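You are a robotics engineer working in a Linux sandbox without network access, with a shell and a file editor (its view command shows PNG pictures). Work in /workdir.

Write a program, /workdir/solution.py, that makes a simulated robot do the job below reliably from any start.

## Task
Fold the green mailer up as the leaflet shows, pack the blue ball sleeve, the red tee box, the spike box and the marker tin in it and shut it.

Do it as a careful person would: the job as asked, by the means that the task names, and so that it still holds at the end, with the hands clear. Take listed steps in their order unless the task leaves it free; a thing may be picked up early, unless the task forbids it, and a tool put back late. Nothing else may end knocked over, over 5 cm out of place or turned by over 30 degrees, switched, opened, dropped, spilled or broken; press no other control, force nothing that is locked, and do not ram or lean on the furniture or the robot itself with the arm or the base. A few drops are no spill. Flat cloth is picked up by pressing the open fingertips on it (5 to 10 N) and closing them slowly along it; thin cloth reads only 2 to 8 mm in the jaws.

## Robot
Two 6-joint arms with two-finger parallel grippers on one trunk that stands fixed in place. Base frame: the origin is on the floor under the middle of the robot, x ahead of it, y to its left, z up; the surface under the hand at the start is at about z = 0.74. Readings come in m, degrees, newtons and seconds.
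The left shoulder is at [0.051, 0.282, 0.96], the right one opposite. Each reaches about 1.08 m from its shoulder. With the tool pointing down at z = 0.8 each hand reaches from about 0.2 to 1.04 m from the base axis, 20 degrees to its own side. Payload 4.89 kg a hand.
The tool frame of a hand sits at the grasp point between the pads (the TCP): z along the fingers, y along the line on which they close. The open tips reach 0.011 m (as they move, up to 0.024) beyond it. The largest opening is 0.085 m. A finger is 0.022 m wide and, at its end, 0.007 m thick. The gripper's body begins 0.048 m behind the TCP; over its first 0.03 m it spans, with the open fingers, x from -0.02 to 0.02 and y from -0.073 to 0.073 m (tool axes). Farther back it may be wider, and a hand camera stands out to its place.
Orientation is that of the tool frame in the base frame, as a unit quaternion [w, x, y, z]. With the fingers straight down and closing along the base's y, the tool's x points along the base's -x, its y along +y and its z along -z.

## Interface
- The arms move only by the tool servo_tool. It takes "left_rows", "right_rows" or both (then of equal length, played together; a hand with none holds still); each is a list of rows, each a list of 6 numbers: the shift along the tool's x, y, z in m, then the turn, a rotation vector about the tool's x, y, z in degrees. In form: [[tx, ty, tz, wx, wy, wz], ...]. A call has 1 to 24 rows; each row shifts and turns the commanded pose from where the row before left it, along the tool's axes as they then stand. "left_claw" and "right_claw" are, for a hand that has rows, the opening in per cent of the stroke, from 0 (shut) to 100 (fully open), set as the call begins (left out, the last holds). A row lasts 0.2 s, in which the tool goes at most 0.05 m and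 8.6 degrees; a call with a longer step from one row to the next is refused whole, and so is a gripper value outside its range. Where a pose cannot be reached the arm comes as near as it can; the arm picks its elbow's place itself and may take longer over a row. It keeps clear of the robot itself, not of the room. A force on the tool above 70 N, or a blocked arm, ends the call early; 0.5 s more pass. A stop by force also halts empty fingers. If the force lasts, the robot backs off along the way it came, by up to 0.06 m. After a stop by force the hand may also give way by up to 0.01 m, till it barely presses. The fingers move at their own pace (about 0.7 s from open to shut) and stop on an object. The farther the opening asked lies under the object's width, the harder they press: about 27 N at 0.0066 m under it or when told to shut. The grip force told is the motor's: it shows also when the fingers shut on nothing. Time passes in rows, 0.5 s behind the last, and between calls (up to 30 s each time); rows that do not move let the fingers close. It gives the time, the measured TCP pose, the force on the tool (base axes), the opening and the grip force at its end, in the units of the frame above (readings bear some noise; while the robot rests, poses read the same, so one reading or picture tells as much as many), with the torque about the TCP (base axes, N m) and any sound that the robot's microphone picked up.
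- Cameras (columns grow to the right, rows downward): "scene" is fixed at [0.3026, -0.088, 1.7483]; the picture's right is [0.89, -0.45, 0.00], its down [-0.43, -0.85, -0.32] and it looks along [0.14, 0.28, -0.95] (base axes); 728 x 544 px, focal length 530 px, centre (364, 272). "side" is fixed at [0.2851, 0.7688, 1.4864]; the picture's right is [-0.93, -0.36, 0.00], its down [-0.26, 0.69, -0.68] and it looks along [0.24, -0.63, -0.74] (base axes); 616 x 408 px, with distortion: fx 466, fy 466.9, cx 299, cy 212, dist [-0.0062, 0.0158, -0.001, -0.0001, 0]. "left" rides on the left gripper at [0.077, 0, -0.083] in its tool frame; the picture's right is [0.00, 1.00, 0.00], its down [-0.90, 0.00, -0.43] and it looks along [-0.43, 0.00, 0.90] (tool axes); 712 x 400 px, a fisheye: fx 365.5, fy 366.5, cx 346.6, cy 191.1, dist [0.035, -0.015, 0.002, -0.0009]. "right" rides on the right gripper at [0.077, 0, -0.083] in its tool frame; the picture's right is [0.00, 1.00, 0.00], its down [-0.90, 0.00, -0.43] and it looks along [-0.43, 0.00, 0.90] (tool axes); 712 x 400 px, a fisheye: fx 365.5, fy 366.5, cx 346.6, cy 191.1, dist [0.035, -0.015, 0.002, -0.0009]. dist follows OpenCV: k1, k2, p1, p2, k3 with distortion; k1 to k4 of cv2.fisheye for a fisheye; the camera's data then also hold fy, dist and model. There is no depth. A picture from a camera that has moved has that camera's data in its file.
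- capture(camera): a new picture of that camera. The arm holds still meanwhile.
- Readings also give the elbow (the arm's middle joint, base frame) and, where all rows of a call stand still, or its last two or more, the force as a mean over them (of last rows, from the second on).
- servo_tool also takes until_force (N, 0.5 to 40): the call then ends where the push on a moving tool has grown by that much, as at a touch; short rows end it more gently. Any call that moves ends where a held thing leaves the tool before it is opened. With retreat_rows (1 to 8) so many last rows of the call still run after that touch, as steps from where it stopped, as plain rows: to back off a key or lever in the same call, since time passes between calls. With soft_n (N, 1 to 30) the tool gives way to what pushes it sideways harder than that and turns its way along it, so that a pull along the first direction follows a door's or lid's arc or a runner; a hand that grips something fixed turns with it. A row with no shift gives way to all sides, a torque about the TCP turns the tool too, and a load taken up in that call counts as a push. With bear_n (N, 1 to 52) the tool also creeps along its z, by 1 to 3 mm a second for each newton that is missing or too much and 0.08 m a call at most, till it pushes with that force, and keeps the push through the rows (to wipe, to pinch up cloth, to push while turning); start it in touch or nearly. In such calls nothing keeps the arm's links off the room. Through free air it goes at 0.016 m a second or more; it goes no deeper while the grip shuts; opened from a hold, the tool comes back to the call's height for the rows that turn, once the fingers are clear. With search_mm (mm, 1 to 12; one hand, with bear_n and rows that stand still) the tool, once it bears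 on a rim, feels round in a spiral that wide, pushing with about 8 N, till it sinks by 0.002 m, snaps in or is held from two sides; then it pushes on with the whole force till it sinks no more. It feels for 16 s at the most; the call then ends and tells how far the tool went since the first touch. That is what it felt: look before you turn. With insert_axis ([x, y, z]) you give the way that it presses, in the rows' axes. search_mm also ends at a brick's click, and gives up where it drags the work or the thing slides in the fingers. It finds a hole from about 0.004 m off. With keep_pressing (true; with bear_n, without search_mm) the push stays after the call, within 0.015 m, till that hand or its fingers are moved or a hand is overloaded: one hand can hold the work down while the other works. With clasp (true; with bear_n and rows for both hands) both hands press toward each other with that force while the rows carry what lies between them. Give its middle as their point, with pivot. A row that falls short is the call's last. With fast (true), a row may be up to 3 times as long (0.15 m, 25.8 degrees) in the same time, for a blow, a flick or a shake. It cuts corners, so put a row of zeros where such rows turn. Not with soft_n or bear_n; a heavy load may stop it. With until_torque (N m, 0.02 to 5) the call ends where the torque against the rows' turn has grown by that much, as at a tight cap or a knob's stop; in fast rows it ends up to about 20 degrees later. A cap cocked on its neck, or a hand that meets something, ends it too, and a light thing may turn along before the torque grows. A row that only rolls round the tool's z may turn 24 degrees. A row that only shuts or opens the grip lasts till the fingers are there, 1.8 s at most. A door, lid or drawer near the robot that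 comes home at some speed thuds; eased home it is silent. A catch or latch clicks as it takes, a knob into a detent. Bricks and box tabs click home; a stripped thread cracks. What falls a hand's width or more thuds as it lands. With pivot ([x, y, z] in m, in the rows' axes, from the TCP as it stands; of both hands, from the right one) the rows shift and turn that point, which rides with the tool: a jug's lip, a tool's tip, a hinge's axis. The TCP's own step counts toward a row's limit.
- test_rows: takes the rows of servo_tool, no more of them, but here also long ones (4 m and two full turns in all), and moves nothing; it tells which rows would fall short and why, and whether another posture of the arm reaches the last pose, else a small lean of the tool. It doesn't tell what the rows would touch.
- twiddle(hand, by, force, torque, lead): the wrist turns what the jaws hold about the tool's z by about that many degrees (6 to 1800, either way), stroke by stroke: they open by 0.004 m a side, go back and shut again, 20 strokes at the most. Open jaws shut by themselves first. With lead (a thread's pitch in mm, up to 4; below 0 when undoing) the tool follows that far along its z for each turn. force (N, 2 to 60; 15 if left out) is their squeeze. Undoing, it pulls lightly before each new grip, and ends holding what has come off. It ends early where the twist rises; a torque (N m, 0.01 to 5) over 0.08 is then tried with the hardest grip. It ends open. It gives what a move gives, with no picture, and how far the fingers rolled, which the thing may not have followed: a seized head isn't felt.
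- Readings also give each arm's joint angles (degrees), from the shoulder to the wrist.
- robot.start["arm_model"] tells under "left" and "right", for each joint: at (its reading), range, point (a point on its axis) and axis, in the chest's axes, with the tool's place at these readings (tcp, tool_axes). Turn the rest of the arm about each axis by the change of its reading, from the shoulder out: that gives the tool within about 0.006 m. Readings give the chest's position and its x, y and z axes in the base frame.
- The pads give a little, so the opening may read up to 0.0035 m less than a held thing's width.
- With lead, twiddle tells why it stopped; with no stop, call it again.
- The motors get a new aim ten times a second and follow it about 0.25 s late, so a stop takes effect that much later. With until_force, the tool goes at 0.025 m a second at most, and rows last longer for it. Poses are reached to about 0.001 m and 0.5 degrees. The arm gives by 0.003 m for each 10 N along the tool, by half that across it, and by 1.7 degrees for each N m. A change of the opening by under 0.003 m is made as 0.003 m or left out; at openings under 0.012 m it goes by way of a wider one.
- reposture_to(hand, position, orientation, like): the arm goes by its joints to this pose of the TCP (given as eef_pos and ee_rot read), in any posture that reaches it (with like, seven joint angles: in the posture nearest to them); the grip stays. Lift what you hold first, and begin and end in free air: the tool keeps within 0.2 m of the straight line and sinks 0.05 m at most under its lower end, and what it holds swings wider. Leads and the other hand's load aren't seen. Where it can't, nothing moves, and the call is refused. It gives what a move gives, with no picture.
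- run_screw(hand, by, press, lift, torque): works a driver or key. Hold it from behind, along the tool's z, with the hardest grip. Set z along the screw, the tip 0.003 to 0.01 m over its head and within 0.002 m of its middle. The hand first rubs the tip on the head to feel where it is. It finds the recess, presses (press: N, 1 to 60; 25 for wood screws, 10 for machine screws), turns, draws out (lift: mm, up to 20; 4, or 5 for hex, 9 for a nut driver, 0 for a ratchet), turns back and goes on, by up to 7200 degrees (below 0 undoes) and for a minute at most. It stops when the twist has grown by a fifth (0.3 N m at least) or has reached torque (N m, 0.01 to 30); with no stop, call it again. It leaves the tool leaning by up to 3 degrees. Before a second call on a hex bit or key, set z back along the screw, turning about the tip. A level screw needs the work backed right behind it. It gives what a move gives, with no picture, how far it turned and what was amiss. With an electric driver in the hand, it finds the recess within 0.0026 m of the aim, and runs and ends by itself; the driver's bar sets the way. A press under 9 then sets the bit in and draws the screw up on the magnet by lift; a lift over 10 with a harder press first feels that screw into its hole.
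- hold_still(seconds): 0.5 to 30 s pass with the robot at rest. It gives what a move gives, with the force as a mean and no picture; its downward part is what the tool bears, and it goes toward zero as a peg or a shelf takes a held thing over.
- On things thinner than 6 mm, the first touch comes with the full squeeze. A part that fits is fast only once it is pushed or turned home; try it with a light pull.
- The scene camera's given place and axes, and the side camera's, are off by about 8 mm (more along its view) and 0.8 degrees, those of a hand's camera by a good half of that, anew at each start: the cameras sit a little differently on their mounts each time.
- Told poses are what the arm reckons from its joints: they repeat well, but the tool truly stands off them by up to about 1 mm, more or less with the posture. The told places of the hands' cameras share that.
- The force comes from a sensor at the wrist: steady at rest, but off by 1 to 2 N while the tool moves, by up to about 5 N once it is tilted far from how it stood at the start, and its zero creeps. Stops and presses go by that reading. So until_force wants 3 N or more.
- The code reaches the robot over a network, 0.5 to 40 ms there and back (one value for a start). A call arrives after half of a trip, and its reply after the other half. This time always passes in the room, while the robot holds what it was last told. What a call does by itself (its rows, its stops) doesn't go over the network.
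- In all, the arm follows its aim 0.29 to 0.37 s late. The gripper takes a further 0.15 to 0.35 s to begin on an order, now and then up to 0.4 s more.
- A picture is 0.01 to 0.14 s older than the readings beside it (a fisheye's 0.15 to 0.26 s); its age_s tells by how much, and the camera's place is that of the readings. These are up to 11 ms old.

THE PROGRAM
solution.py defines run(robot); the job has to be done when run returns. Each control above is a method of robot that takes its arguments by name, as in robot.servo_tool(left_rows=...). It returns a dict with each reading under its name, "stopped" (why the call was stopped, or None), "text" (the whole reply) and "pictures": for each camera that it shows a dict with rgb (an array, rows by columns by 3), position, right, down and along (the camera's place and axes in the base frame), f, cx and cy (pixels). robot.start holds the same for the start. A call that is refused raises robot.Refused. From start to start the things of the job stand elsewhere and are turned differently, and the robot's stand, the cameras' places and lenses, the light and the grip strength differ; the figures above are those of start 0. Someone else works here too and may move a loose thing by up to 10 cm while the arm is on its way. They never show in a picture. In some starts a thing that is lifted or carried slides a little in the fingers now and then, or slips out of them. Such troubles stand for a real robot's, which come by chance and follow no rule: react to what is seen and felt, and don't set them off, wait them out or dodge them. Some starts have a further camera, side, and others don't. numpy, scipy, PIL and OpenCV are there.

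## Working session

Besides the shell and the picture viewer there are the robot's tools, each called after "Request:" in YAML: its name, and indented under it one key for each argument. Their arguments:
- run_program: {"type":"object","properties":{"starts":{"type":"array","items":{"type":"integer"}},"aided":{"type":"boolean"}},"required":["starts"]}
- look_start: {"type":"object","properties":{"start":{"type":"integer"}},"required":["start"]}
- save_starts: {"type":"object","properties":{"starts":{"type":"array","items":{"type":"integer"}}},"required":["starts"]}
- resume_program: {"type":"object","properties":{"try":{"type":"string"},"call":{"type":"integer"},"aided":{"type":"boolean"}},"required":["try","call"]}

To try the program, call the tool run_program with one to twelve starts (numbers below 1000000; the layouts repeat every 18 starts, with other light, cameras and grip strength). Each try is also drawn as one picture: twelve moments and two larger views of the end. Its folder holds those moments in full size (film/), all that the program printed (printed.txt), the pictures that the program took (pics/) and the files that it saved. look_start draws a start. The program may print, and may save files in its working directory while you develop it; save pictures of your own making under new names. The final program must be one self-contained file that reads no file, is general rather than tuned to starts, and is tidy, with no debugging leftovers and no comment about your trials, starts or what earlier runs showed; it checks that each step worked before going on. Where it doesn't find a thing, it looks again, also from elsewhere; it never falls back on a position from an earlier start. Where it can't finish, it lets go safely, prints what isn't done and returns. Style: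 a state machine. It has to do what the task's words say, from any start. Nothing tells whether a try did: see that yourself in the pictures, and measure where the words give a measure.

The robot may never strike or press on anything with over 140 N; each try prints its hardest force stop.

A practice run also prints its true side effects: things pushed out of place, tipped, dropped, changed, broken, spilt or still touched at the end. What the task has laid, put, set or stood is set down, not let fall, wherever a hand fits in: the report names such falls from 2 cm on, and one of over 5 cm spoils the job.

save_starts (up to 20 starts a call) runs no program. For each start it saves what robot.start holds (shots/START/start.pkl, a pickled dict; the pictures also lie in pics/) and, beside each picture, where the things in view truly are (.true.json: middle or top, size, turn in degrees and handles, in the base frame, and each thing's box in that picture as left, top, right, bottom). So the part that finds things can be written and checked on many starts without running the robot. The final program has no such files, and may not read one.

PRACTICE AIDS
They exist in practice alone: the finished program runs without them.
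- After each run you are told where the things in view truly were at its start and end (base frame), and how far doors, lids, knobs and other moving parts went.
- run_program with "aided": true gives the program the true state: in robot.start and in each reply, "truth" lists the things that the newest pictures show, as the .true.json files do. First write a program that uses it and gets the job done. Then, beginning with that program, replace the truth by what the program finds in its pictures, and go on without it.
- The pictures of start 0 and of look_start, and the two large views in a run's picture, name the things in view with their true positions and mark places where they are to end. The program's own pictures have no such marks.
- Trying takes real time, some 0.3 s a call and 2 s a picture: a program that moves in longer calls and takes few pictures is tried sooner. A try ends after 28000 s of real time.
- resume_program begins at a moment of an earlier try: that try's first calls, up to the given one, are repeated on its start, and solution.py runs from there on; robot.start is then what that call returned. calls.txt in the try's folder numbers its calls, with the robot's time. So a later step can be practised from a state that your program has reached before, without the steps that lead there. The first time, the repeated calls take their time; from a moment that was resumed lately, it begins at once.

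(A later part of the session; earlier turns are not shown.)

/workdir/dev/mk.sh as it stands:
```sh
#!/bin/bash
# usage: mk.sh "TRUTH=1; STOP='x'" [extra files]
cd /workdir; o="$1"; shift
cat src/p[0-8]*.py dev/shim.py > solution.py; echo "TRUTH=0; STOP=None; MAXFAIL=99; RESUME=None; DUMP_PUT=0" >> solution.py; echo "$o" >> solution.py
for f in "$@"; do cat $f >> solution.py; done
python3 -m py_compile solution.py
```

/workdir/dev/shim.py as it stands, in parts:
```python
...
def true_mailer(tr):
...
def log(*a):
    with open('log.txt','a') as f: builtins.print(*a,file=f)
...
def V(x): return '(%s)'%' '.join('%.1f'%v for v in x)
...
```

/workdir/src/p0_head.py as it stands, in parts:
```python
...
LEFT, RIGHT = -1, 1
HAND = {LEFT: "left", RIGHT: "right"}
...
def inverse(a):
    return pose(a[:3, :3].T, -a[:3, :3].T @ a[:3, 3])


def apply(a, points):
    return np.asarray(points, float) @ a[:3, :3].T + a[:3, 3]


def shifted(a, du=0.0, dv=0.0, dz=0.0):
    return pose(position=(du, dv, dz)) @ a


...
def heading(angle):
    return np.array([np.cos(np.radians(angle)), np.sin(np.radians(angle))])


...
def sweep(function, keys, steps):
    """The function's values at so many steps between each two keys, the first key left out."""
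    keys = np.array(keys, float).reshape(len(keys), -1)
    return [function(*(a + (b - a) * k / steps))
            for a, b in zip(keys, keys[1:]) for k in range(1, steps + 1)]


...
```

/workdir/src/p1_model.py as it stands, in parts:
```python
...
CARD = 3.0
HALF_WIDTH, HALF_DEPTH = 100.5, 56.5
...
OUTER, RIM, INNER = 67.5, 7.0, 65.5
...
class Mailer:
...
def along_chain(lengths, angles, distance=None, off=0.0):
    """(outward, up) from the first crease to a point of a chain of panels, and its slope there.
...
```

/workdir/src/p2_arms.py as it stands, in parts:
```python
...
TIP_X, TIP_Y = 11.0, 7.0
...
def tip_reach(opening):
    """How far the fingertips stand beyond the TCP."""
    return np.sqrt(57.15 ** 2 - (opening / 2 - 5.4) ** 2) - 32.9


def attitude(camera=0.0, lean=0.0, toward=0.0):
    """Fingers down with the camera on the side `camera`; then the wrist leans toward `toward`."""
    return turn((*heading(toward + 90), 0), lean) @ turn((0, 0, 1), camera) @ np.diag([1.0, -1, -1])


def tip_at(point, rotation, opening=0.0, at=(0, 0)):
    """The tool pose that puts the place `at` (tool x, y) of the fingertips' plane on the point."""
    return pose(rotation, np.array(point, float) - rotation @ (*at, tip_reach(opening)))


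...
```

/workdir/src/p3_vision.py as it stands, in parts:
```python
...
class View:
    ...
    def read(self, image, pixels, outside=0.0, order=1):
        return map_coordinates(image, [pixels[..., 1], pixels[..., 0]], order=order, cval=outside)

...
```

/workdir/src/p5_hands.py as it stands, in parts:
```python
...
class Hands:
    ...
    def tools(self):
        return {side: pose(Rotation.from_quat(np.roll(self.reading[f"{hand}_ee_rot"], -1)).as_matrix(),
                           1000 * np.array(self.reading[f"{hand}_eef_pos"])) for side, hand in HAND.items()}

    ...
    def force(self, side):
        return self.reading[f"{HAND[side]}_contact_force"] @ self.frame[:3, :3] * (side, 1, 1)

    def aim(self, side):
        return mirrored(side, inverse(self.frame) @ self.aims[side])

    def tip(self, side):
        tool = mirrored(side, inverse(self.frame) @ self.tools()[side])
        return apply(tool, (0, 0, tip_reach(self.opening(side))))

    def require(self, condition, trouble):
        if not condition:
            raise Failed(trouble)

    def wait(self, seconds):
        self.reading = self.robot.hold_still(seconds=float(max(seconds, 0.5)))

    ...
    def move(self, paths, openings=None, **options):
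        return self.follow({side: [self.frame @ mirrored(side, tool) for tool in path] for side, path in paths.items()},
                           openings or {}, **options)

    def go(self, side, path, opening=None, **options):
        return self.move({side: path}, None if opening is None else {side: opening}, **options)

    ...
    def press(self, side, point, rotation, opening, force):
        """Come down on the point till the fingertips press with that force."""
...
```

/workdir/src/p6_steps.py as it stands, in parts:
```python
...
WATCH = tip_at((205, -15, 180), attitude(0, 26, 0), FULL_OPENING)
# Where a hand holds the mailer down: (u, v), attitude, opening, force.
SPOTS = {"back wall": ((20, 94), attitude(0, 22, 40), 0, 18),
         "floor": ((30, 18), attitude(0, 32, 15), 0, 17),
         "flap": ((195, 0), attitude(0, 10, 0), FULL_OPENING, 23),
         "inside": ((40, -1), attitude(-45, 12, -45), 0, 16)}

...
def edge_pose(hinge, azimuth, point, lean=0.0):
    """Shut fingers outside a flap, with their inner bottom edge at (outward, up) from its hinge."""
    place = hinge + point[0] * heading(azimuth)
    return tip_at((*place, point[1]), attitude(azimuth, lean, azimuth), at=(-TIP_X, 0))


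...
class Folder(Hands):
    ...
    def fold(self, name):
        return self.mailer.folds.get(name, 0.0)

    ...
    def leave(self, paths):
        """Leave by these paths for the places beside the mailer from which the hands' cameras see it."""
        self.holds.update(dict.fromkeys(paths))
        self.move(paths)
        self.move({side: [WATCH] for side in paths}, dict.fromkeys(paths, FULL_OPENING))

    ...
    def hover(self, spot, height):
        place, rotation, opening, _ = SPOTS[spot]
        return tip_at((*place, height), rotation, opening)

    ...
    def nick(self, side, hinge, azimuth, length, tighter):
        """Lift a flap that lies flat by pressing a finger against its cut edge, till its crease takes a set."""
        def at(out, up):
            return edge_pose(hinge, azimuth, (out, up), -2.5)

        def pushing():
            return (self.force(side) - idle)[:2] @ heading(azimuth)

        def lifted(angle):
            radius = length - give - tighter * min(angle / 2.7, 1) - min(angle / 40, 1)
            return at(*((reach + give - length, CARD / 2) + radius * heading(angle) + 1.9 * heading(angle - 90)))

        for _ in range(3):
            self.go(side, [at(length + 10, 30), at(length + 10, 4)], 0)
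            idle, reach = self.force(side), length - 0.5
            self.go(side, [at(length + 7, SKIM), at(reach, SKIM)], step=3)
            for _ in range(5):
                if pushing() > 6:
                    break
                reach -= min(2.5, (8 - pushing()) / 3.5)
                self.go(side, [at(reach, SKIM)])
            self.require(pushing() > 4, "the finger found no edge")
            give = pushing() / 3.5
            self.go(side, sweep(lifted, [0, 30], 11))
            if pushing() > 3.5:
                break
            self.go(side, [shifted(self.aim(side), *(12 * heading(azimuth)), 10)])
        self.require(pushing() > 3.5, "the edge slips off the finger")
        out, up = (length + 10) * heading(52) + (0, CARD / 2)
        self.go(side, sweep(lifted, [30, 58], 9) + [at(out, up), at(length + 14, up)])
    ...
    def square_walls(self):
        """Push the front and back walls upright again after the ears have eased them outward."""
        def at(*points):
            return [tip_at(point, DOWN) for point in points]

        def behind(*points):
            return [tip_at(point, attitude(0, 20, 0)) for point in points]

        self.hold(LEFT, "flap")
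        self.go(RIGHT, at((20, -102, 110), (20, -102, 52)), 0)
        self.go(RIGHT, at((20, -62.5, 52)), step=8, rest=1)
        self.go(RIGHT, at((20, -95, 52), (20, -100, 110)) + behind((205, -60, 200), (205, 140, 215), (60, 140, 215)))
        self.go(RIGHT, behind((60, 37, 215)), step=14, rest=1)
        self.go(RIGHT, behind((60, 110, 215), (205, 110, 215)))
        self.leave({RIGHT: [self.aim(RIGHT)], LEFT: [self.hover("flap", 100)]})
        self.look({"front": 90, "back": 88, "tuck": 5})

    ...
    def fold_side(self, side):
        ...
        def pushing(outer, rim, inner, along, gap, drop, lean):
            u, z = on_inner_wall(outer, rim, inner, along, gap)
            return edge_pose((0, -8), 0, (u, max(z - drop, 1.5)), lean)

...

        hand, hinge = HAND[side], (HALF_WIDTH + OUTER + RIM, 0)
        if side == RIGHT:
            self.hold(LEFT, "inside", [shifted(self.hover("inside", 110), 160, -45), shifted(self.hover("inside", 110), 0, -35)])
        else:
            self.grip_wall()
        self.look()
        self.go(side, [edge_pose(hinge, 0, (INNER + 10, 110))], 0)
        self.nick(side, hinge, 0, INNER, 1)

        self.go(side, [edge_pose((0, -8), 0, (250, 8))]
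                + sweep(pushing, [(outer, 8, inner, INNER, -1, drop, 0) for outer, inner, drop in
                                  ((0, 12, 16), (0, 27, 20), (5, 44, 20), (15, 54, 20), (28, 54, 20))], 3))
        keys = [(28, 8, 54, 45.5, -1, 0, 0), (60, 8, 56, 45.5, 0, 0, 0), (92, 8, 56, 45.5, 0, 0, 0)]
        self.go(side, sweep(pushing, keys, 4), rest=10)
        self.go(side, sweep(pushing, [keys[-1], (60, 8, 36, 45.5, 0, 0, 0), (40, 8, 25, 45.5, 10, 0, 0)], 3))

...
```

```bash
cd /workdir; cat > dev/x2.py <<'EOF'
def HOOK(job):
    s=job
    s.line=lambda *a:None
    def sync(*a):
        t=true_mailer(s.robot.truth); s.mailer=Mailer(t.x,t.y,t.yaw); s.frame=s.mailer.frame
    def T(lean): 
        b,f=s.robot.truth['green mailer back wall']['now'],s.robot.truth['green mailer front wall']['now']
        m=true_mailer(s.robot.truth); e=apply(inverse(m.frame)@s.tools()[LEFT],(-TIP_X,0,tip_reach(0)))
        c,sl=along_chain((113,65),(b,f)); d=np.array([HALF_DEPTH-e[1],e[2]])-c
        return 'ba %.1f fr %.1f rad %.1f perp %.1f'%(b,f,d@heading(sl),d@heading(sl+90))
    sync(); length=178; s.look=sync; rng=np.random.default_rng(int(s.mailer.x))
    s.move({RIGHT:[WATCH],LEFT:[WATCH]},dict.fromkeys(HAND,0))
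    s.move({RIGHT:[s.hover("back wall",100)],LEFT:[edge_pose((25,HALF_DEPTH),-90,(length+10,70))]})
    def hold(): s.press(RIGHT,(20,94,CARD),SPOTS['back wall'][1],0,20); s.holds[RIGHT]='back wall'
    hold()
    # name, z, lean0, lean per degree, N, early, stops, degrees a row
    VAR=[('fine',.9,-2.5,0,6,2,(4,8,12,16,20,24),2),('c12',.9,-2.5,0,6,2,(12,),2.7),('c18',.9,-2.5,0,6,2,(18,),2.7),('c24',.9,-2.5,0,6,2,(24,),2.7),
         ('par',.9,-2.5,-1.3,6,2,(24,),2.7),('par2',.9,-8,-1.3,6,2,(24,),2.7),('N11',.9,-2.5,0,11,2,(24,),2.7),('slow',.9,-2.5,0,6,2,(24,),1),('fast',.9,-2.5,0,6,2,(24,),8),('low',0,-2.5,0,6,2,(24,),2.7),
         ('e5',.9,-2.5,0,6,5,(24,),2.7),('out',.9,-2.5,1,6,2,(24,),2.7)]
    for name,z,lean,k,N,early,stops,rate in VAR:
        try:
            s.wait(.5); sync(); hinge=(15,HALF_DEPTH)
            def at(o,u,a=0): return edge_pose(hinge,-90,(o,u),lean+k*a)
            s.go(LEFT,[at(length+8,15),at(length+8,4)],0); idle=s.force(LEFT); push=lambda:-(s.force(LEFT)-idle)[1]
            reach=length-.5; s.go(LEFT,[at(length+6,z),at(reach,z)],step=4)
            for _ in range(5):
                if push()>N: break
                reach-=min(2.5,(N+2-push())/3.5); s.go(LEFT,[at(reach,z)])
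            give=push()/3.5; log(name,V(s.force(LEFT)-idle),T(lean))
            def lifted(a):
                r=length-give-1*a/40-early*min(a/2.6,1)
                return at(*((reach+give-length,CARD/2)+r*heading(a)+1.9*heading(a-90)),a)
            a0=0
            for a in stops:
                s.go(LEFT,sweep(lifted,[a0,a],int(round((a-a0)/rate)))); a0=a; log('     ',a,V(s.force(LEFT)-idle),T(lean),'OK' if push()>2.5 else 'SLIP')
            s.go(LEFT,sweep(lifted,[a0,2],3)+[at(length+10,10)] if push()>2.5 else [at(length+10,60),at(length+10,10)])
        except Failed as e:
            log(name,'STOP',str(e)[:20],V(s.tip(LEFT)),V(s.force(LEFT)))
            for _ in range(4):
                try: s.go(LEFT,[shifted(s.aim(LEFT),0,-10,3),shifted(s.aim(LEFT),0,-12,20)]); break
                except Failed: log('  again')
            s.wait(.5); sync(); hold()
    raise Quit
EOF
dev/mk.sh "TRUTH=1" dev/x2.py
```

```text
(no output)
```

Request:
run_program:
  starts: [6,12]
  aided: true

```text
start 6: the program ran to its end; ended at 124 s after 92 calls; force stops 1, the hardest at 70 N; side effects: prize box back is still touched; picture: runs/055_start6/film.png
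truly, at the start (base frame, m): green mailer middle [0.471, 0.28, 0.741], turned -88.0 degrees; blue ball sleeve middle [0.587, -0.055, 0.772], turned -59.0 degrees; green mailer inside top [0.475, 0.281, 0.743], turned -88.0 degrees; red tee box middle [0.52, -0.095, 0.76], turned -59.0 degrees; spike box middle [0.431, -0.096, 0.762], turned -59.0 degrees; marker tin middle [0.478, -0.174, 0.759], turned -59.0 degrees; green mailer left lid wing middle [0.645, 0.402, 0.741], turned to 0.0 degrees (shut 90.0, open 0.0); green mailer left back ear middle [0.555, 0.406, 0.741], turned to 0.0 degrees (shut 90.0, open 0.0); green mailer lid middle [0.649, 0.288, 0.741], turned to -0.0 degrees (shut 90.0, open 0.0); green mailer tuck flap middle [0.734, 0.291, 0.741], turned to -0.0 degrees (shut 90.0, open 0.0); green mailer back wall middle [0.561, 0.284, 0.741], turned to -0.0 degrees (shut 90.0, open 0.0); green mailer left outer wall middle [0.466, 0.415, 0.741], turned to -0.0 degrees (shut 90.0, open 0.0); green mailer left wall top middle [0.464, 0.452, 0.741], turned to 0.0 degrees (shut 90.0, open 0.0); green mailer left inner wall middle [0.463, 0.488, 0.741], turned to 0.0 degrees (shut 90.0, open 0.0); prize goods board middle [0.52, -0.095, 0.744], turned -59.0 degrees; green mailer right lid wing middle [0.654, 0.173, 0.741], turned to 0.0 degrees (shut 90.0, open 0.0)
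truly, at the end (base frame, m): green mailer middle [0.485, 0.285, 0.748], turned -90.0 degrees; blue ball sleeve middle [0.587, -0.055, 0.772], turned -59.0 degrees; green mailer inside top [0.49, 0.285, 0.749], turned -90.0 degrees; red tee box middle [0.52, -0.095, 0.76], turned -59.0 degrees; spike box middle [0.431, -0.096, 0.762], turned -59.0 degrees; marker tin middle [0.478, -0.174, 0.759], turned -59.0 degrees; green mailer back wall middle [0.575, 0.285, 0.741], turned to 6.1 degrees (shut 90.0, open 0.0); green mailer front wall middle [0.397, 0.284, 0.762], turned to 8.8 degrees (shut 90.0, open 0.0); green mailer lid middle [0.664, 0.285, 0.742], turned to 0.1 degrees (shut 90.0, open 0.0); green mailer right back ear middle [0.574, 0.162, 0.742], turned to 0.1 degrees (shut 90.0, open 0.0); green mailer right lid wing middle [0.664, 0.171, 0.742], turned to 0.2 degrees (shut 90.0, open 0.0); green mailer left front ear middle [0.398, 0.407, 0.762], turned to -0.0 degrees (shut 90.0, open 0.0); green mailer right outer wall middle [0.486, 0.15, 0.748], turned to 0.7 degrees (shut 90.0, open 0.0); green mailer right front ear middle [0.398, 0.162, 0.762], turned to -0.0 degrees (shut 90.0, open 0.0); green mailer left back ear middle [0.573, 0.407, 0.742], turned to 0.1 degrees (shut 90.0, open 0.0); green mailer left lid wing middle [0.663, 0.399, 0.742], turned to 0.1 degrees (shut 90.0, open 0.0)
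truly, parts that move: green mailer left lid wing turns from 90 (shut) to 0 (open) degrees: 0 at the start, 0 to 0.1 on the way, 0.1 at the end; green mailer left back ear turns from 90 (shut) to 0 (open) degrees: 0 at the start, 0 to 0.1 on the way, 0.1 at the end; green mailer lid turns from 90 (shut) to 0 (open) degrees: -0 at the start, -0 to 0.3 on the way, 0.1 at the end; green mailer tuck flap turns from 90 (shut) to 0 (open) degrees: -0 at the start, -0 to -0 on the way, -0 at the end; green mailer back wall turns from 90 (shut) to 0 (open) degrees: -0 at the start, -0 to 22.2 on the way, 6.1 at the end; green mailer left outer wall turns from 90 (shut) to 0 (open) degrees: -0 at the start, -0 to -0 on the way, -0 at the end; green mailer left wall top turns from 90 (shut) to 0 (open) degrees: 0 at the start, 0 to 0 on the way, 0 at the end; green mailer left inner wall turns from 90 (shut) to 0 (open) degrees: 0 at the start, 0 to 0 on the way, 0 at the end

start 12: the program ran to its end; ended at 116 s after 80 calls; force stops 0; side effects: prize box back is still touched; picture: runs/055_start12/film.png
truly, at the start (base frame, m): green mailer middle [0.408, 0.099, 0.741], turned -85.0 degrees; blue ball sleeve middle [0.39, -0.316, 0.772], turned 127.0 degrees; green mailer inside top [0.412, 0.099, 0.743], turned -85.0 degrees; red tee box middle [0.452, -0.269, 0.76], turned 127.0 degrees; spike box middle [0.541, -0.258, 0.762], turned 127.0 degrees; marker tin middle [0.485, -0.185, 0.759], turned 127.0 degrees; green mailer lid middle [0.586, 0.115, 0.741], turned to -0.0 degrees (shut 90.0, open 0.0); green mailer back wall middle [0.498, 0.107, 0.741], turned to -0.0 degrees (shut 90.0, open 0.0); green mailer right lid wing middle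 [0.596, 0.001, 0.741], turned to 0.0 degrees (shut 90.0, open 0.0); green mailer right back ear middle [0.507, -0.015, 0.741], turned to 0.0 degrees (shut 90.0, open 0.0); green mailer tuck flap middle [0.671, 0.122, 0.741], turned to -0.0 degrees (shut 90.0, open 0.0); green mailer left lid wing middle [0.576, 0.228, 0.741], turned to 0.0 degrees (shut 90.0, open 0.0); prize goods board middle [0.452, -0.269, 0.744], turned 127.0 degrees; green mailer left back ear middle [0.486, 0.229, 0.741], turned to 0.0 degrees (shut 90.0, open 0.0); green mailer right outer wall middle [0.42, -0.035, 0.741], turned to -0.0 degrees (shut 90.0, open 0.0); mailer leaflet middle [0.833, 0.102, 0.873], turned -76.0 degrees
truly, at the end (base frame, m): green mailer middle [0.415, 0.102, 0.745], turned -87.0 degrees; blue ball sleeve middle [0.39, -0.316, 0.772], turned 127.0 degrees; green mailer inside top [0.419, 0.102, 0.746], turned -87.0 degrees; red tee box middle [0.452, -0.269, 0.76], turned 127.0 degrees; spike box middle [0.541, -0.258, 0.762], turned 127.0 degrees; marker tin middle [0.485, -0.185, 0.759], turned 127.0 degrees; green mailer back wall middle [0.505, 0.107, 0.741], turned to 3.7 degrees (shut 90.0, open 0.0); green mailer front wall middle [0.326, 0.097, 0.756], turned to 8.7 degrees (shut 90.0, open 0.0); green mailer lid middle [0.593, 0.112, 0.742], turned to 0.3 degrees (shut 90.0, open 0.0); green mailer right back ear middle [0.51, -0.016, 0.742], turned to 0.1 degrees (shut 90.0, open 0.0); green mailer left front ear middle [0.32, 0.219, 0.756], turned to -0.0 degrees (shut 90.0, open 0.0); green mailer right lid wing middle [0.599, -0.002, 0.742], turned to 0.2 degrees (shut 90.0, open 0.0); green mailer right outer wall middle [0.422, -0.032, 0.746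], turned to 0.9 degrees (shut 90.0, open 0.0); green mailer right front ear middle [0.334, -0.025, 0.756], turned to -0.0 degrees (shut 90.0, open 0.0); green mailer left back ear middle [0.496, 0.229, 0.742], turned to 0.1 degrees (shut 90.0, open 0.0); green mailer left lid wing middle [0.586, 0.226, 0.742], turned to 0.1 degrees (shut 90.0, open 0.0)
truly, parts that move: green mailer lid turns from 90 (shut) to 0 (open) degrees: -0 at the start, -0 to 0.3 on the way, 0.3 at the end; green mailer back wall turns from 90 (shut) to 0 (open) degrees: -0 at the start, -0 to 22.1 on the way, 3.7 at the end; green mailer right lid wing turns from 90 (shut) to 0 (open) degrees: 0 at the start, 0 to 0.2 on the way, 0.2 at the end; green mailer right back ear turns from 90 (shut) to 0 (open) degrees: 0 at the start, 0 to 0.1 on the way, 0.1 at the end; green mailer tuck flap turns from 90 (shut) to 0 (open) degrees: -0 at the start, -0 to -0 on the way, -0 at the end; green mailer left lid wing turns from 90 (shut) to 0 (open) degrees: 0 at the start, 0 to 0.1 on the way, 0.1 at the end; green mailer left back ear turns from 90 (shut) to 0 (open) degrees: 0 at the start, 0 to 0.1 on the way, 0.1 at the end; green mailer right outer wall turns from 90 (shut) to 0 (open) degrees: -0 at the start, -0 to 1.7 on the way, 0.9 at the end
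```

```bash
cd /workdir; for s in 6 12; do cut -c1-150 runs/055_start$s/log.txt | head -34; echo; done
```

```text
fine (1.0 -7.6 1.1) ba -0.0 fr -0.0 rad 2.5 perp -0.8
      4 (1.3 -9.0 -0.4) ba 2.7 fr 1.2 rad 2.6 perp -0.7 OK
      8 (1.3 -6.4 -0.4) ba 6.1 fr 2.5 rad 1.7 perp -0.8 OK
      12 (-0.2 -0.5 -0.4) ba 0.1 fr 0.4 rad -3.8 perp 33.5 SLIP
      16 (0.4 -0.4 -0.2) ba 0.1 fr 0.4 rad -6.7 perp 45.2 SLIP
      20 (0.1 -0.6 -0.6) ba 0.1 fr 0.4 rad -10.7 perp 56.7 SLIP
      24 (0.3 0.1 -0.7) ba 0.1 fr 0.4 rad -15.0 perp 68.4 SLIP
c12 (-0.8 -7.1 0.2) ba -0.0 fr 0.1 rad 2.2 perp -1.3
      12 (2.5 -9.7 0.3) ba 9.3 fr 4.6 rad 2.7 perp -1.3 OK
c18 (-0.6 -7.1 0.2) ba -0.0 fr 0.5 rad 2.2 perp -2.1
      18 (2.4 -12.6 1.7) ba 13.7 fr 8.6 rad 4.0 perp -2.4 OK
c24 (-0.6 -7.4 0.6) ba -0.0 fr 0.6 rad 2.6 perp -1.9
      24 (2.5 -13.1 2.7) ba 18.9 fr 10.5 rad 4.7 perp -3.0 OK
par (-0.1 -6.8 -0.2) ba 3.0 fr 0.9 rad 2.4 perp -11.9
      24 (3.9 -12.6 4.7) ba 20.7 fr 13.9 rad 5.0 perp -13.1 OK
par2 (-0.9 -10.1 1.3) ba 4.5 fr 1.3 rad 3.5 perp -17.7
      24 (2.9 -11.1 4.6) ba 18.5 fr 24.4 rad 2.8 perp -18.6 OK
N11 (-0.4 -12.4 2.9) ba 2.8 fr 9.4 rad -1.0 perp -21.3
      24 (0.1 -2.0 -1.1) ba 22.1 fr 15.2 rad -2.7 perp -16.3 SLIP
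slow (-0.4 -7.7 0.9) ba 2.2 fr 7.9 rad 0.1 perp -17.5
      24 (0.1 -1.8 -1.6) ba 21.2 fr 13.9 rad -1.2 perp -12.9 SLIP
fast (-0.6 -7.9 0.7) ba 2.7 fr 8.0 rad 0.0 perp -19.7
      24 (-0.2 -1.9 -1.7) ba 21.2 fr 13.7 rad -0.4 perp -12.7 SLIP
low STOP stopped in row 4 (le (14.8 -136.5 0.0) (0.4 -0.5 0.2)
e5 (0.8 -6.1 1.2) ba 3.1 fr 8.0 rad -0.4 perp -19.8
      24 (-0.4 -2.0 -1.3) ba 22.2 fr 14.3 rad -2.2 perp -15.8 SLIP
out (0.9 -7.3 0.8) ba 3.4 fr 8.1 rad -0.7 perp -20.9
out STOP a pose is out of rea (14.9 -125.0 39.9) (-0.8 -1.9 -0.1)
  again
  again
  again
  again
END t124

fine (1.8 -7.0 1.1) ba -0.0 fr -0.0 rad 1.1 perp -0.5
      4 (1.9 -8.1 -0.7) ba 2.6 fr 1.1 rad 1.9 perp -0.5 OK
      8 (1.1 -6.1 -0.4) ba 6.2 fr 2.5 rad 1.7 perp -0.3 OK
      12 (1.7 -7.1 0.0) ba 9.2 fr 4.1 rad 2.0 perp -0.2 OK
      16 (0.0 -0.1 0.4) ba 0.1 fr -0.3 rad -7.9 perp 46.2 SLIP
      20 (0.7 -0.7 -0.7) ba 0.1 fr -0.3 rad -11.5 perp 57.5 SLIP
      24 (0.4 0.0 -0.5) ba 0.1 fr -0.3 rad -16.1 perp 68.9 SLIP
c12 (0.8 -6.1 1.7) ba 0.1 fr -0.3 rad 1.5 perp -0.8
      12 (1.5 -8.0 -0.1) ba 9.1 fr 4.3 rad 2.1 perp -0.3 OK
c18 (1.1 -8.6 -0.7) ba 0.1 fr 0.2 rad 2.2 perp -1.6
      18 (3.1 -11.8 1.2) ba 13.8 fr 8.1 rad 3.2 perp -1.8 OK
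c24 (1.5 -6.2 0.8) ba -0.0 fr 0.5 rad 2.0 perp -1.9
      24 (2.3 -12.1 2.8) ba 19.2 fr 9.7 rad 4.1 perp -2.5 OK
par (-2.2 -6.2 -0.1) ba 3.0 fr 0.8 rad 1.6 perp -11.7
      24 (2.7 -12.5 4.3) ba 20.5 fr 13.9 rad 5.3 perp -13.1 OK
par2 (-1.1 -10.7 0.8) ba 4.9 fr 1.3 rad 3.1 perp -18.2
      24 (4.2 -10.8 4.4) ba 18.4 fr 25.5 rad 2.3 perp -19.2 OK
N11 (0.2 -11.3 1.5) ba 3.0 fr 10.1 rad -2.2 perp -22.0
      24 (0.6 -2.0 -1.2) ba 21.5 fr 15.9 rad -3.0 perp -14.8 SLIP
slow (1.0 -8.5 0.8) ba 2.4 fr 8.4 rad -0.9 perp -18.2
      24 (1.0 -2.2 -1.6) ba 21.3 fr 15.2 rad -1.4 perp -13.6 SLIP
fast (0.9 -8.1 0.8) ba 2.9 fr 8.5 rad -1.4 perp -20.2
      24 (0.1 -2.2 -1.7) ba 21.1 fr 14.7 rad -1.4 perp -13.0 SLIP
low (0.9 -8.8 4.3) ba 2.9 fr 8.6 rad -1.3 perp -20.3
      24 (1.0 -2.2 -1.1) ba 21.1 fr 14.9 rad -1.3 perp -13.1 SLIP
e5 (-0.9 -7.8 0.8) ba 3.3 fr 8.6 rad -1.5 perp -21.7
      24 (0.3 -1.8 -1.1) ba 22.1 fr 16.5 rad -4.7 perp -17.6 SLIP
out (0.5 -8.2 1.1) ba 3.7 fr 8.6 rad -2.2 perp -22.7
      24 (0.5 -2.1 -1.8) ba 19.9 fr 13.4 rad -1.5 perp -6.3 SLIP
END t116
```

```bash
cd /workdir; python3 - <<'EOF'
s=open('dev/x2.py').read()
a=s.index("    VAR=["); b=s.index("    for name,z,lean,k")
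s=s[:a]+"""    VAR=[('%s z%.1f'%(n,z),z,l,k,6,2,(17,),2.7) for z in (.9,1.5) for n,l,k in (('par',-2.5,-1.3),('par8',-8,-1.3),('l15',-15,0),('par15',-15,-1.3),('par2x',-4,-2),('base',-2.5,0),('l25',-25,0))]\n"""+s[b:]
s=s.replace("            s.go(LEFT,[at(length+8,15),at(length+8,4)],0)","            s.go(LEFT,[at(length-8,12),at(length-8,2.3)],0)\n            s.go(LEFT,[at(length-8,8),at(length+8,10),at(length+8,4)],0)")
open('dev/x2.py','w').write(s)
EOF
dev/mk.sh "TRUTH=1" dev/x2.py
```

```text
(no output)
```

Request:
run_program:
  starts: [6,12]
  aided: true

```text
start 6: the program ran to its end; ended at 139 s after 98 calls; force stops 0; side effects: prize box back is still touched; picture: runs/056_start6/film.png
truly, at the start (base frame, m): green mailer middle [0.471, 0.28, 0.741], turned -88.0 degrees; blue ball sleeve middle [0.587, -0.055, 0.772], turned -59.0 degrees; green mailer inside top [0.475, 0.281, 0.743], turned -88.0 degrees; red tee box middle [0.52, -0.095, 0.76], turned -59.0 degrees; spike box middle [0.431, -0.096, 0.762], turned -59.0 degrees; marker tin middle [0.478, -0.174, 0.759], turned -59.0 degrees; green mailer left lid wing middle [0.645, 0.402, 0.741], turned to 0.0 degrees (shut 90.0, open 0.0); green mailer left back ear middle [0.555, 0.406, 0.741], turned to 0.0 degrees (shut 90.0, open 0.0); green mailer lid middle [0.649, 0.288, 0.741], turned to -0.0 degrees (shut 90.0, open 0.0); green mailer tuck flap middle [0.734, 0.291, 0.741], turned to -0.0 degrees (shut 90.0, open 0.0); green mailer back wall middle [0.561, 0.284, 0.741], turned to -0.0 degrees (shut 90.0, open 0.0); green mailer left outer wall middle [0.466, 0.415, 0.741], turned to -0.0 degrees (shut 90.0, open 0.0); green mailer left wall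 top middle [0.464, 0.452, 0.741], turned to 0.0 degrees (shut 90.0, open 0.0); green mailer left inner wall middle [0.463, 0.488, 0.741], turned to 0.0 degrees (shut 90.0, open 0.0); prize goods board middle [0.52, -0.095, 0.744], turned -59.0 degrees; green mailer right lid wing middle [0.654, 0.173, 0.741], turned to 0.0 degrees (shut 90.0, open 0.0)
truly, at the end (base frame, m): green mailer middle [0.477, 0.284, 0.742], turned -89.0 degrees; blue ball sleeve middle [0.587, -0.055, 0.772], turned -59.0 degrees; green mailer inside top [0.481, 0.284, 0.743], turned -89.0 degrees; red tee box middle [0.52, -0.095, 0.76], turned -59.0 degrees; spike box middle [0.431, -0.096, 0.762], turned -59.0 degrees; marker tin middle [0.478, -0.174, 0.759], turned -59.0 degrees; green mailer back wall middle [0.567, 0.285, 0.741], turned to -0.0 degrees (shut 90.0, open 0.0); green mailer front wall middle [0.387, 0.282, 0.742], turned to -0.0 degrees (shut 90.0, open 0.0); green mailer lid middle [0.655, 0.286, 0.742], turned to 0.2 degrees (shut 90.0, open 0.0); green mailer right back ear middle [0.567, 0.162, 0.742], turned to 0.1 degrees (shut 90.0, open 0.0); green mailer right lid wing middle [0.657, 0.171, 0.742], turned to 0.2 degrees (shut 90.0, open 0.0); green mailer left front ear middle [0.387, 0.405, 0.742], turned to 0.0 degrees (shut 90.0, open 0.0); green mailer right front ear middle [0.39, 0.16, 0.742], turned to 0.0 degrees (shut 90.0, open 0.0); green mailer right outer wall middle [0.478, 0.149, 0.742], turned to 0.6 degrees (shut 90.0, open 0.0); green mailer left back ear middle [0.564, 0.407, 0.742], turned to 0.1 degrees (shut 90.0, open 0.0); green mailer left lid wing middle [0.654, 0.4, 0.742], turned to 0.1 degrees (shut 90.0, open 0.0)
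truly, parts that move: green mailer left lid wing turns from 90 (shut) to 0 (open) degrees: 0 at the start, 0 to 0.1 on the way, 0.1 at the end; green mailer left back ear turns from 90 (shut) to 0 (open) degrees: 0 at the start, 0 to 0.1 on the way, 0.1 at the end; green mailer lid turns from 90 (shut) to 0 (open) degrees: -0 at the start, -0 to 0.2 on the way, 0.2 at the end; green mailer tuck flap turns from 90 (shut) to 0 (open) degrees: -0 at the start, -0 to -0 on the way, -0 at the end; green mailer back wall turns from 90 (shut) to 0 (open) degrees: -0 at the start, -0 to 13.1 on the way, -0 at the end; green mailer left outer wall turns from 90 (shut) to 0 (open) degrees: -0 at the start, -0 to -0 on the way, -0 at the end; green mailer left wall top turns from 90 (shut) to 0 (open) degrees: 0 at the start, 0 to 0 on the way, 0 at the end; green mailer left inner wall turns from 90 (shut) to 0 (open) degrees: 0 at the start, 0 to 0 on the way, 0 at the end

start 12: the program ran to its end; ended at 137 s after 96 calls; force stops 0; side effects: prize box back is still touched; picture: runs/056_start12/film.png
truly, at the start (base frame, m): green mailer middle [0.408, 0.099, 0.741], turned -85.0 degrees; blue ball sleeve middle [0.39, -0.316, 0.772], turned 127.0 degrees; green mailer inside top [0.412, 0.099, 0.743], turned -85.0 degrees; red tee box middle [0.452, -0.269, 0.76], turned 127.0 degrees; spike box middle [0.541, -0.258, 0.762], turned 127.0 degrees; marker tin middle [0.485, -0.185, 0.759], turned 127.0 degrees; green mailer lid middle [0.586, 0.115, 0.741], turned to -0.0 degrees (shut 90.0, open 0.0); green mailer back wall middle [0.498, 0.107, 0.741], turned to -0.0 degrees (shut 90.0, open 0.0); green mailer right lid wing middle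 [0.596, 0.001, 0.741], turned to 0.0 degrees (shut 90.0, open 0.0); green mailer right back ear middle [0.507, -0.015, 0.741], turned to 0.0 degrees (shut 90.0, open 0.0); green mailer tuck flap middle [0.671, 0.122, 0.741], turned to -0.0 degrees (shut 90.0, open 0.0); green mailer left lid wing middle [0.576, 0.228, 0.741], turned to 0.0 degrees (shut 90.0, open 0.0); prize goods board middle [0.452, -0.269, 0.744], turned 127.0 degrees; green mailer left back ear middle [0.486, 0.229, 0.741], turned to 0.0 degrees (shut 90.0, open 0.0); green mailer right outer wall middle [0.42, -0.035, 0.741], turned to -0.0 degrees (shut 90.0, open 0.0); mailer leaflet middle [0.833, 0.102, 0.873], turned -76.0 degrees
truly, at the end (base frame, m): green mailer middle [0.414, 0.103, 0.742], turned -87.0 degrees; blue ball sleeve middle [0.39, -0.316, 0.772], turned 127.0 degrees; green mailer inside top [0.418, 0.103, 0.743], turned -87.0 degrees; red tee box middle [0.452, -0.269, 0.76], turned 127.0 degrees; spike box middle [0.541, -0.258, 0.762], turned 127.0 degrees; marker tin middle [0.485, -0.185, 0.759], turned 127.0 degrees; green mailer back wall middle [0.504, 0.108, 0.741], turned to 0.0 degrees (shut 90.0, open 0.0); green mailer front wall middle [0.324, 0.099, 0.742], turned to -0.0 degrees (shut 90.0, open 0.0); green mailer lid middle [0.592, 0.112, 0.742], turned to 0.2 degrees (shut 90.0, open 0.0); green mailer right back ear middle [0.509, -0.015, 0.742], turned to 0.1 degrees (shut 90.0, open 0.0); green mailer right lid wing middle [0.598, -0.002, 0.742], turned to 0.1 degrees (shut 90.0, open 0.0); green mailer left front ear middle [0.319, 0.221, 0.742], turned to 0.0 degrees (shut 90.0, open 0.0); green mailer right front ear middle [0.331, -0.024,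 0.742], turned to 0.0 degrees (shut 90.0, open 0.0); green mailer right outer wall middle [0.421, -0.031, 0.742], turned to 0.6 degrees (shut 90.0, open 0.0); green mailer left back ear middle [0.496, 0.23, 0.742], turned to 0.1 degrees (shut 90.0, open 0.0); green mailer left lid wing middle [0.587, 0.226, 0.742], turned to 0.1 degrees (shut 90.0, open 0.0)
truly, parts that move: green mailer lid turns from 90 (shut) to 0 (open) degrees: -0 at the start, -0 to 0.2 on the way, 0.2 at the end; green mailer back wall turns from 90 (shut) to 0 (open) degrees: -0 at the start, -0 to 12.9 on the way, 0 at the end; green mailer right lid wing turns from 90 (shut) to 0 (open) degrees: 0 at the start, 0 to 0.1 on the way, 0.1 at the end; green mailer right back ear turns from 90 (shut) to 0 (open) degrees: 0 at the start, 0 to 0.1 on the way, 0.1 at the end; green mailer tuck flap turns from 90 (shut) to 0 (open) degrees: -0 at the start, -0 to -0 on the way, -0 at the end; green mailer left lid wing turns from 90 (shut) to 0 (open) degrees: 0 at the start, 0 to 0.1 on the way, 0.1 at the end; green mailer left back ear turns from 90 (shut) to 0 (open) degrees: 0 at the start, 0 to 0.1 on the way, 0.1 at the end; green mailer right outer wall turns from 90 (shut) to 0 (open) degrees: -0 at the start, -0 to 0.6 on the way, 0.6 at the end
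```

```bash
cd /workdir; for s in 6 12; do cut -c1-150 runs/056_start$s/log.txt | paste - - | head -34; echo; done
```

```text
par z0.9 (1.3 -7.4 2.0) ba 0.0 fr -0.1 rad 2.1 perp -1.0	      17 (1.0 -0.3 0.2) ba 0.1 fr 0.7 rad -7.1 perp 47.5 SLIP
par8 z0.9 (0.3 -6.2 0.9) ba -0.0 fr -0.0 rad 2.9 perp -0.9	      17 (0.7 0.4 0.2) ba -0.0 fr 1.1 rad -7.8 perp 48.2 SLIP
l15 z0.9 (-0.7 -7.3 1.0) ba -0.0 fr -0.0 rad 3.2 perp -1.3	      17 (0.3 -9.7 0.4) ba 13.1 fr 7.2 rad 3.6 perp -1.2 OK
par15 z0.9 (-0.2 -7.6 0.6) ba -0.0 fr -0.0 rad 3.2 perp -1.1	      17 (0.2 -0.7 0.2) ba -0.0 fr 0.9 rad -7.8 perp 47.4 SLIP
par2x z0.9 (0.7 -6.5 0.9) ba -0.0 fr -0.0 rad 2.7 perp -1.2	      17 (1.4 -0.6 0.6) ba -0.0 fr 1.2 rad -8.1 perp 47.4 SLIP
base z0.9 (-0.8 -7.4 2.0) ba -0.0 fr -0.0 rad 2.7 perp -1.5	      17 (2.7 -12.6 1.2) ba 12.8 fr 7.9 rad 2.8 perp -1.7 OK
l25 z0.9 (1.5 -9.6 1.9) ba -0.0 fr -0.0 rad 3.7 perp -1.2	      17 (0.0 -0.8 -0.3) ba -0.0 fr -0.0 rad -8.3 perp 48.4 SLIP
par z1.5 (-1.1 -7.3 1.5) ba -0.0 fr -0.0 rad 2.7 perp -0.5	      17 (0.2 -0.2 -0.2) ba -0.0 fr 0.6 rad -8.7 perp 47.7 SLIP
par8 z1.5 (-0.2 -8.4 1.7) ba -0.0 fr -0.0 rad 2.3 perp -0.7	      17 (0.3 -0.7 0.2) ba -0.0 fr 0.7 rad -8.5 perp 47.3 SLIP
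l15 z1.5 (-1.2 -7.1 2.0) ba -0.0 fr -0.0 rad 2.8 perp -0.7	      17 (0.1 -0.3 -0.2) ba 0.0 fr 0.7 rad -8.2 perp 47.4 SLIP
par15 z1.5 (-0.3 -6.2 1.5) ba -0.0 fr -0.0 rad 3.4 perp -1.1	      17 (0.9 0.0 -0.2) ba 0.0 fr 0.0 rad -8.4 perp 48.2 SLIP
par2x z1.5 (-0.7 -7.4 1.9) ba -0.0 fr -0.0 rad 2.9 perp -0.8	      17 (0.8 -0.6 0.0) ba -0.0 fr 0.7 rad -8.7 perp 47.8 SLIP
base z1.5 (-0.2 -7.4 1.5) ba -0.0 fr -0.0 rad 2.3 perp -0.7	      17 (2.1 -11.1 1.1) ba 12.5 fr 7.6 rad 3.3 perp -0.8 OK
l25 z1.5 (-1.5 -6.4 2.4) ba -0.0 fr -0.0 rad 3.2 perp -0.6	      17 (-0.2 0.2 -0.5) ba -0.0 fr -0.0 rad -8.1 perp 48.8 SLIP
END t139	

par z0.9 (0.9 -6.8 0.3) ba -0.0 fr -0.0 rad 1.5 perp -1.1	      17 (0.2 -0.1 -0.6) ba -0.0 fr 1.1 rad -7.4 perp 48.0 SLIP
par8 z0.9 (0.3 -6.4 1.0) ba -0.0 fr -0.0 rad 1.9 perp -1.0	      17 (0.3 -0.3 -0.4) ba -0.0 fr 1.1 rad -8.2 perp 47.6 SLIP
l15 z0.9 (1.0 -8.2 1.6) ba -0.0 fr -0.0 rad 2.6 perp -1.5	      17 (1.8 -9.8 0.2) ba 12.9 fr 7.0 rad 3.3 perp -1.4 OK
par15 z0.9 (-0.0 -8.3 2.4) ba -0.0 fr -0.0 rad 2.6 perp -1.6	      17 (-0.1 -0.7 0.3) ba -0.0 fr 0.9 rad -8.6 perp 47.6 SLIP
par2x z0.9 (0.8 -7.5 1.9) ba -0.0 fr -0.0 rad 1.9 perp -1.2	      17 (0.0 0.0 0.0) ba -0.0 fr 1.2 rad -8.0 perp 46.9 SLIP
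base z0.9 (0.8 -8.5 2.0) ba -0.0 fr -0.0 rad 1.9 perp -1.0	      17 (2.5 -13.1 1.8) ba 12.5 fr 8.1 rad 3.1 perp -0.8 OK
l25 z0.9 (-0.5 -9.1 1.1) ba -0.0 fr -0.0 rad 2.7 perp -1.1	      17 (0.0 0.0 -0.4) ba 0.0 fr -0.1 rad -9.3 perp 48.0 SLIP
par z1.5 (1.0 -8.3 1.4) ba 0.0 fr -0.1 rad 1.7 perp -0.6	      17 (0.4 0.0 0.1) ba 0.2 fr -0.6 rad -10.2 perp 48.0 SLIP
par8 z1.5 (0.9 -8.8 1.2) ba -0.0 fr -0.0 rad 2.2 perp -0.5	      17 (0.4 0.0 -0.2) ba -0.0 fr 0.9 rad -9.0 perp 47.1 SLIP
l15 z1.5 (-0.4 -6.4 0.5) ba -0.0 fr -0.0 rad 2.5 perp -0.5	      17 (1.6 -10.1 0.7) ba 12.4 fr 7.5 rad 3.1 perp -0.3 OK
par15 z1.5 (1.1 -6.4 3.1) ba -0.0 fr -0.0 rad 2.2 perp -0.8	      17 (0.1 -0.1 -0.1) ba 0.0 fr -0.0 rad -9.0 perp 48.2 SLIP
par2x z1.5 (-0.4 -6.5 1.0) ba -0.0 fr -0.0 rad 2.0 perp -1.0	      17 (-0.3 -0.4 0.4) ba -0.0 fr 1.2 rad -8.2 perp 46.8 SLIP
base z1.5 (0.3 -8.1 1.4) ba -0.0 fr -0.0 rad 1.9 perp -1.1	      17 (1.8 -11.6 1.2) ba 12.8 fr 7.7 rad 3.1 perp -1.2 OK
l25 z1.5 (0.2 -7.9 3.1) ba -0.0 fr -0.0 rad 2.8 perp -0.7	      17 (-0.2 -0.3 -0.5) ba 0.0 fr -0.0 rad -9.2 perp 48.4 SLIP
END t137	
```

```bash
cd /workdir; sed -n '/===== raise the back wall/,/===== RECOVER/p' runs/054_start15/log.txt | sed 's/ F([^)]*)/ /; s/ w[0-9.]* / /; s/ y-\?0 t0//' | cut -c1-130
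```

```text
===== raise the back wall #72 t98
#73 t101 scoop L(9.0 243.8 81.3)  | -1 0 2 (r24)
#74 t104 scoop L(9.8 48.5 210.2)  ba=77 li=9 tu=3 | -1 0 2 (r24)
#75 t105 grip L(9.5 60.9 210.4)  ba=84 tu=-1 | -1 0 1 (r24)
#76 t108 raise_back L(9.9 -89.5 142.5)  tu=-39 | -1 0 1 y-1 t0 (r23)
#77 t110 raise_back R(65.5 33.4 43.6)  ba=137 Rbaea=-4 | -0 1 1 y-1 t0
#78 t112 raise_back R(65.1 21.5 32.3)  L(10.2 -62.8 161.6) F(0.1 -8.4 7.6) w3.2 ba=143 li=-16 Rbaea=-11 | -1 0 1 y-1 t0
#80 t123 raise_back R(66.4 28.4 107.1)  L(9.3 -79.8 152.7) F(-0.4 -0.8 2.0) w2.8 li=-8 tu=-29 Rbaea=-19 | -0 2 2
#81 t125 hold R(195.5 0.2 101.3)  | -0 2 1
#82 t126 press R(195.0 -0.3 10.6)  | -0 2 1
#83 t128 press R(195.2 -0.3 4.8)  | -0 2 1
#84 t129 press R(195.1 -0.4 4.7)  | -0 2 2
#85 t131 raise_back L(9.1 50.3 210.4)  ba=98 li=-10 tu=1 Rbaea=-15 | -1 2 2 (r22)
#86 t134 release L(9.1 50.1 212.5)  ba=93 | -1 2 1 (r21)
#87 t135 leave L(189.8 50.1 258.0)  ba=86 | -1 2 1 (r22)
#88 t137 leave L(204.0 -14.6 180.7)  | -1 2 1 (r22)
   LOOK v8 err (0.7 -0.6 -0.2) seen 0.95 Lbaea=-14/0
===== place the tray #92 t138
#93 t142 leave L(204.3 -16.5 180.4)  R(195.5 0.4 90.8) F(-0.7 -0.1 -0.3) w85.3 | -1 1 1 y1 t0
#94 t143 leave L(204.8 -15.1 180.2)  R(205.7 -14.8 181.4) F(-1.6 -0.5 -0.5) w85.3 Lbaea=-15 | -1 1 1 y1 t0
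#95 t146 slide L(24.2 -56.3 39.1)  | -1 1 1 y1 t0
#96 t148 grip L(24.9 -55.6 35.7)  fr=90 | -1 1 2
   CARRY to 431 234 -117 far -1
#97 t151 carry L(24.8 -56.3 35.6)  R(205.6 -15.2 181.2) F(-0.2 -0.2 -0.6) w85.3 ba=83 | -0 0 2
#98 t153 release L(24.8 -56.3 37.3)  fr=88 | -0 0 1
#99 t154 leave L(144.5 -76.5 116.8)  | -0 0 1
#100 t156 leave L(205.2 -14.5 180.0)  | -0 0 1
   LOOK v9 err (-0.8 -0.8 -0.0) seen 0.90
===== fold the left back ear #104 t157
#105 t161 hold R(195.3 -0.2 101.4)  | 0 1 1
#106 t162 press R(194.8 0.1 10.6)  | 0 1 1
#107 t164 press R(195.1 0.2 4.6)  | 0 1 1
#108 t165 press R(195.1 0.3 4.5)  | 0 1 1
#109 t167 turn_flap L(117.7 101.0 24.9)  | 0 1 2 (r21)
#110 t172 turn_flap L(64.5 34.2 33.3)  ba=76 Lbaea=152 | 0 1 1 (r21)
#112 t182 turn_flap L(149.5 21.6 34.3)  Lbaea=90 | 0 1 1 (r21)
#113 t184 leave L(149.5 21.5 120.0)  | 0 1 2 (r20)
#114 t186 leave L(204.6 -14.6 180.4)  | 0 1 2 (r21)
   LOOK v10 err (-0.4 -0.9 -0.1) seen 0.87 Lbaea=96/90
===== fold the left front ear #118 t187
#119 t190 turn_flap L(112.8 -98.4 28.3)  | 0 1 2 (r21)
#120 t194 turn_flap L(64.7 -29.7 30.6)  fr=76 Lfrea=159 | -0 6 2 y-1 t0 (r19)
#122 t204 turn_flap L(152.6 -17.5 30.9)  Lfrea=94 | 0 6 2 y-1 t0 (r20)
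#123 t205 leave L(152.2 -17.8 119.5)  | 0 6 2 y-1 t0 (r19)
#124 t208 leave L(205.1 -15.4 180.1)  | 0 6 2 y-1 t0 (r19)
   LOOK v11 err (-0.4 -1.2 -0.2) seen 0.96 Lbaea=95/90 Lfrea=102/94
===== fold the right back ear #128 t209
#129 t210 leave R(195.1 -0.4 91.0)  | 0 1 1
#130 t211 leave R(205.7 -15.0 181.6)  | 0 1 1
#131 t213 hold L(195.1 0.1 100.0)  | 0 1 1
#132 t214 press L(194.4 0.6 9.3)  | 0 1 1
#133 t216 press L(194.5 0.8 4.5)  | 0 1 2
#134 t217 press L(194.5 0.8 4.4)  | 0 1 2
#135 t219 turn_flap R(120.1 102.0 20.5)  | 0 1 1 (l23)
#136 t224 turn_flap R(65.5 38.0 36.9)  ba=74 Rbaea=153 | 0 1 2 (l23)
#138 t234 turn_flap R(150.4 24.9 39.8)  Rbaea=90 | 0 1 2 (l22)
#139 t236 leave R(150.6 24.7 119.8)  | 0 1 2 (l23)
#140 t238 leave R(205.9 -15.2 181.5)  | 0 1 2 (l23)
   LOOK v12 err (-0.7 -1.2 -0.0) seen 0.91 Lbaea=95/90 Lfrea=101/94 Rbaea=114/90
===== fold the right front ear #144 t239
#145 t242 turn_flap R(114.2 -103.7 19.6)  | 1 1 2 (l22)
#146 t246 turn_flap R(65.3 -37.3 36.5)  Rfrea=160 | -0 4 2 (l22)
#148 t256 turn_flap R(153.3 -25.1 39.2)  Rfrea=95 | 0 3 2 (l22)
#149 t258 leave R(152.9 -25.1 119.7)  | 0 3 2 (l22)
#150 t261 leave R(205.5 -15.4 181.3)  | 0 3 2 (l21)
   LOOK v13 err (-0.7 -0.6 0.0) seen 0.91 Lfrea=101/94 Rbaea=115/90 Rfrea=109/95
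===== square the walls #154 t262
#155 t264 square_walls R(20.5 -101.8 53.2)  | 1 1 2 (l22)
#156 t266 square_walls R(20.3 -64.2 52.9)  fr=92 | 1 4 2 y1 t0 (l21)
#157 t270 square_walls R(60.7 140.4 216.1)  fr=88 | -0 3 2 y1 t0 (l22)
#158 t272 square_walls R(60.4 36.8 215.9)  | -0 3 2 y1 t0 (l21)
#159 t274 square_walls R(205.5 109.6 215.7)  | -0 3 2 y1 t0 (l21)
#160 t276 leave R(205.5 110.2 216.6)  L(194.9 0.3 100.0) F(0.0 -0.4 -1.2) w85.3 | 0 3 1 y1 t0
#161 t278 leave R(205.9 -15.4 181.1)  L(205.2 -14.7 180.5) F(-0.3 -0.1 -1.3) w85.3 | 0 3 1 y1 t0
   LOOK v14 err (-0.4 -0.9 -0.1) seen 0.93 Rbaea=111/90 Rfrea=105/95
!! square the walls: it did not hold
===== RECOVER square the walls
```

```bash
cd /workdir; cat > dev/sub.py <<'EOF'
def sub(f,a,b):
    f='/workdir/src/'+[x for x in __import__('os').listdir('/workdir/src') if x.startswith(f)][0] if len(f)==2 else f
    s=open(f).read(); assert s.count(a)==1,(f,a,s.count(a)); open(f,'w').write(s.replace(a,b))
def between(f,a,b,new):
    f='/workdir/src/'+[x for x in __import__('os').listdir('/workdir/src') if x.startswith(f)][0] if len(f)==2 else f
    s=open(f).read(); assert s.count(a)==1,(f,a,s.count(a)); i=s.index(a); j=s.index(b,i+1); open(f,'w').write(s[:i]+new+s[j:])
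EOF
python3 - <<'EOF'
exec(open('/workdir/dev/sub.py').read())
sub('p6','(out, up), -2.5)','(out, up), -2)')
sub('p6','idle, reach = self.force(side), length - 0.5','idle, reach = self.force(side), length - 2')
sub('p6','''                if pushing() > 6:
                    break
                reach -= min(2.5, (8 - pushing()) / 3.5)''','''                if pushing() > 10.5:
                    break
                reach -= min(3, (13 - pushing()) / 3)''')
sub('p6','self.require(pushing() > 4, "the finger found no edge")','self.require(pushing() > 7, "the finger found no edge")')
sub('p6','attitude(0, 22, 40), 0, 18)','attitude(0, 22, 40), 0, 30)')
sub('p6','attitude(-45, 12, -45), 0, 16)','attitude(-45, 12, -45), 0, 26)')
sub('p6','self.nick(side, hinge, 0, INNER, 1)','self.nick(side, hinge, 0, INNER, 1.2)')
between('p6','''        def behind(*points):''','''        self.leave({RIGHT: [self.aim(RIGHT)], LEFT: [self.hover("flap", 100)]})''','''        def behind(u, angle):
            out, up = 212 * heading(angle)
            return tip_at((u, HALF_DEPTH + TIP_Y + out, up), attitude(0, 20, 0))

        start = self.fold("back") + 0.7 * self.fold("lid") - 12
        self.hold(LEFT, "flap")
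        self.go(RIGHT, at((20, -102, 110), (20, -102, 52)), 0)
        self.go(RIGHT, at((20, -62.5, 52)), step=8, rest=1)
        self.go(RIGHT, at((20, -95, 52), (20, -100, 110)) + [behind(205, 115), behind(205, start), behind(60, start)])
        self.go(RIGHT, sweep(behind, [(60, start), (60, 98)], 10), rest=2)
        self.go(RIGHT, [behind(60, 85), behind(60, 70), behind(205, 70)])
''')
EOF
dev/mk.sh "TRUTH=0; MAXFAIL=3; DUMP_PUT=1"
```

```text
(no output)
```

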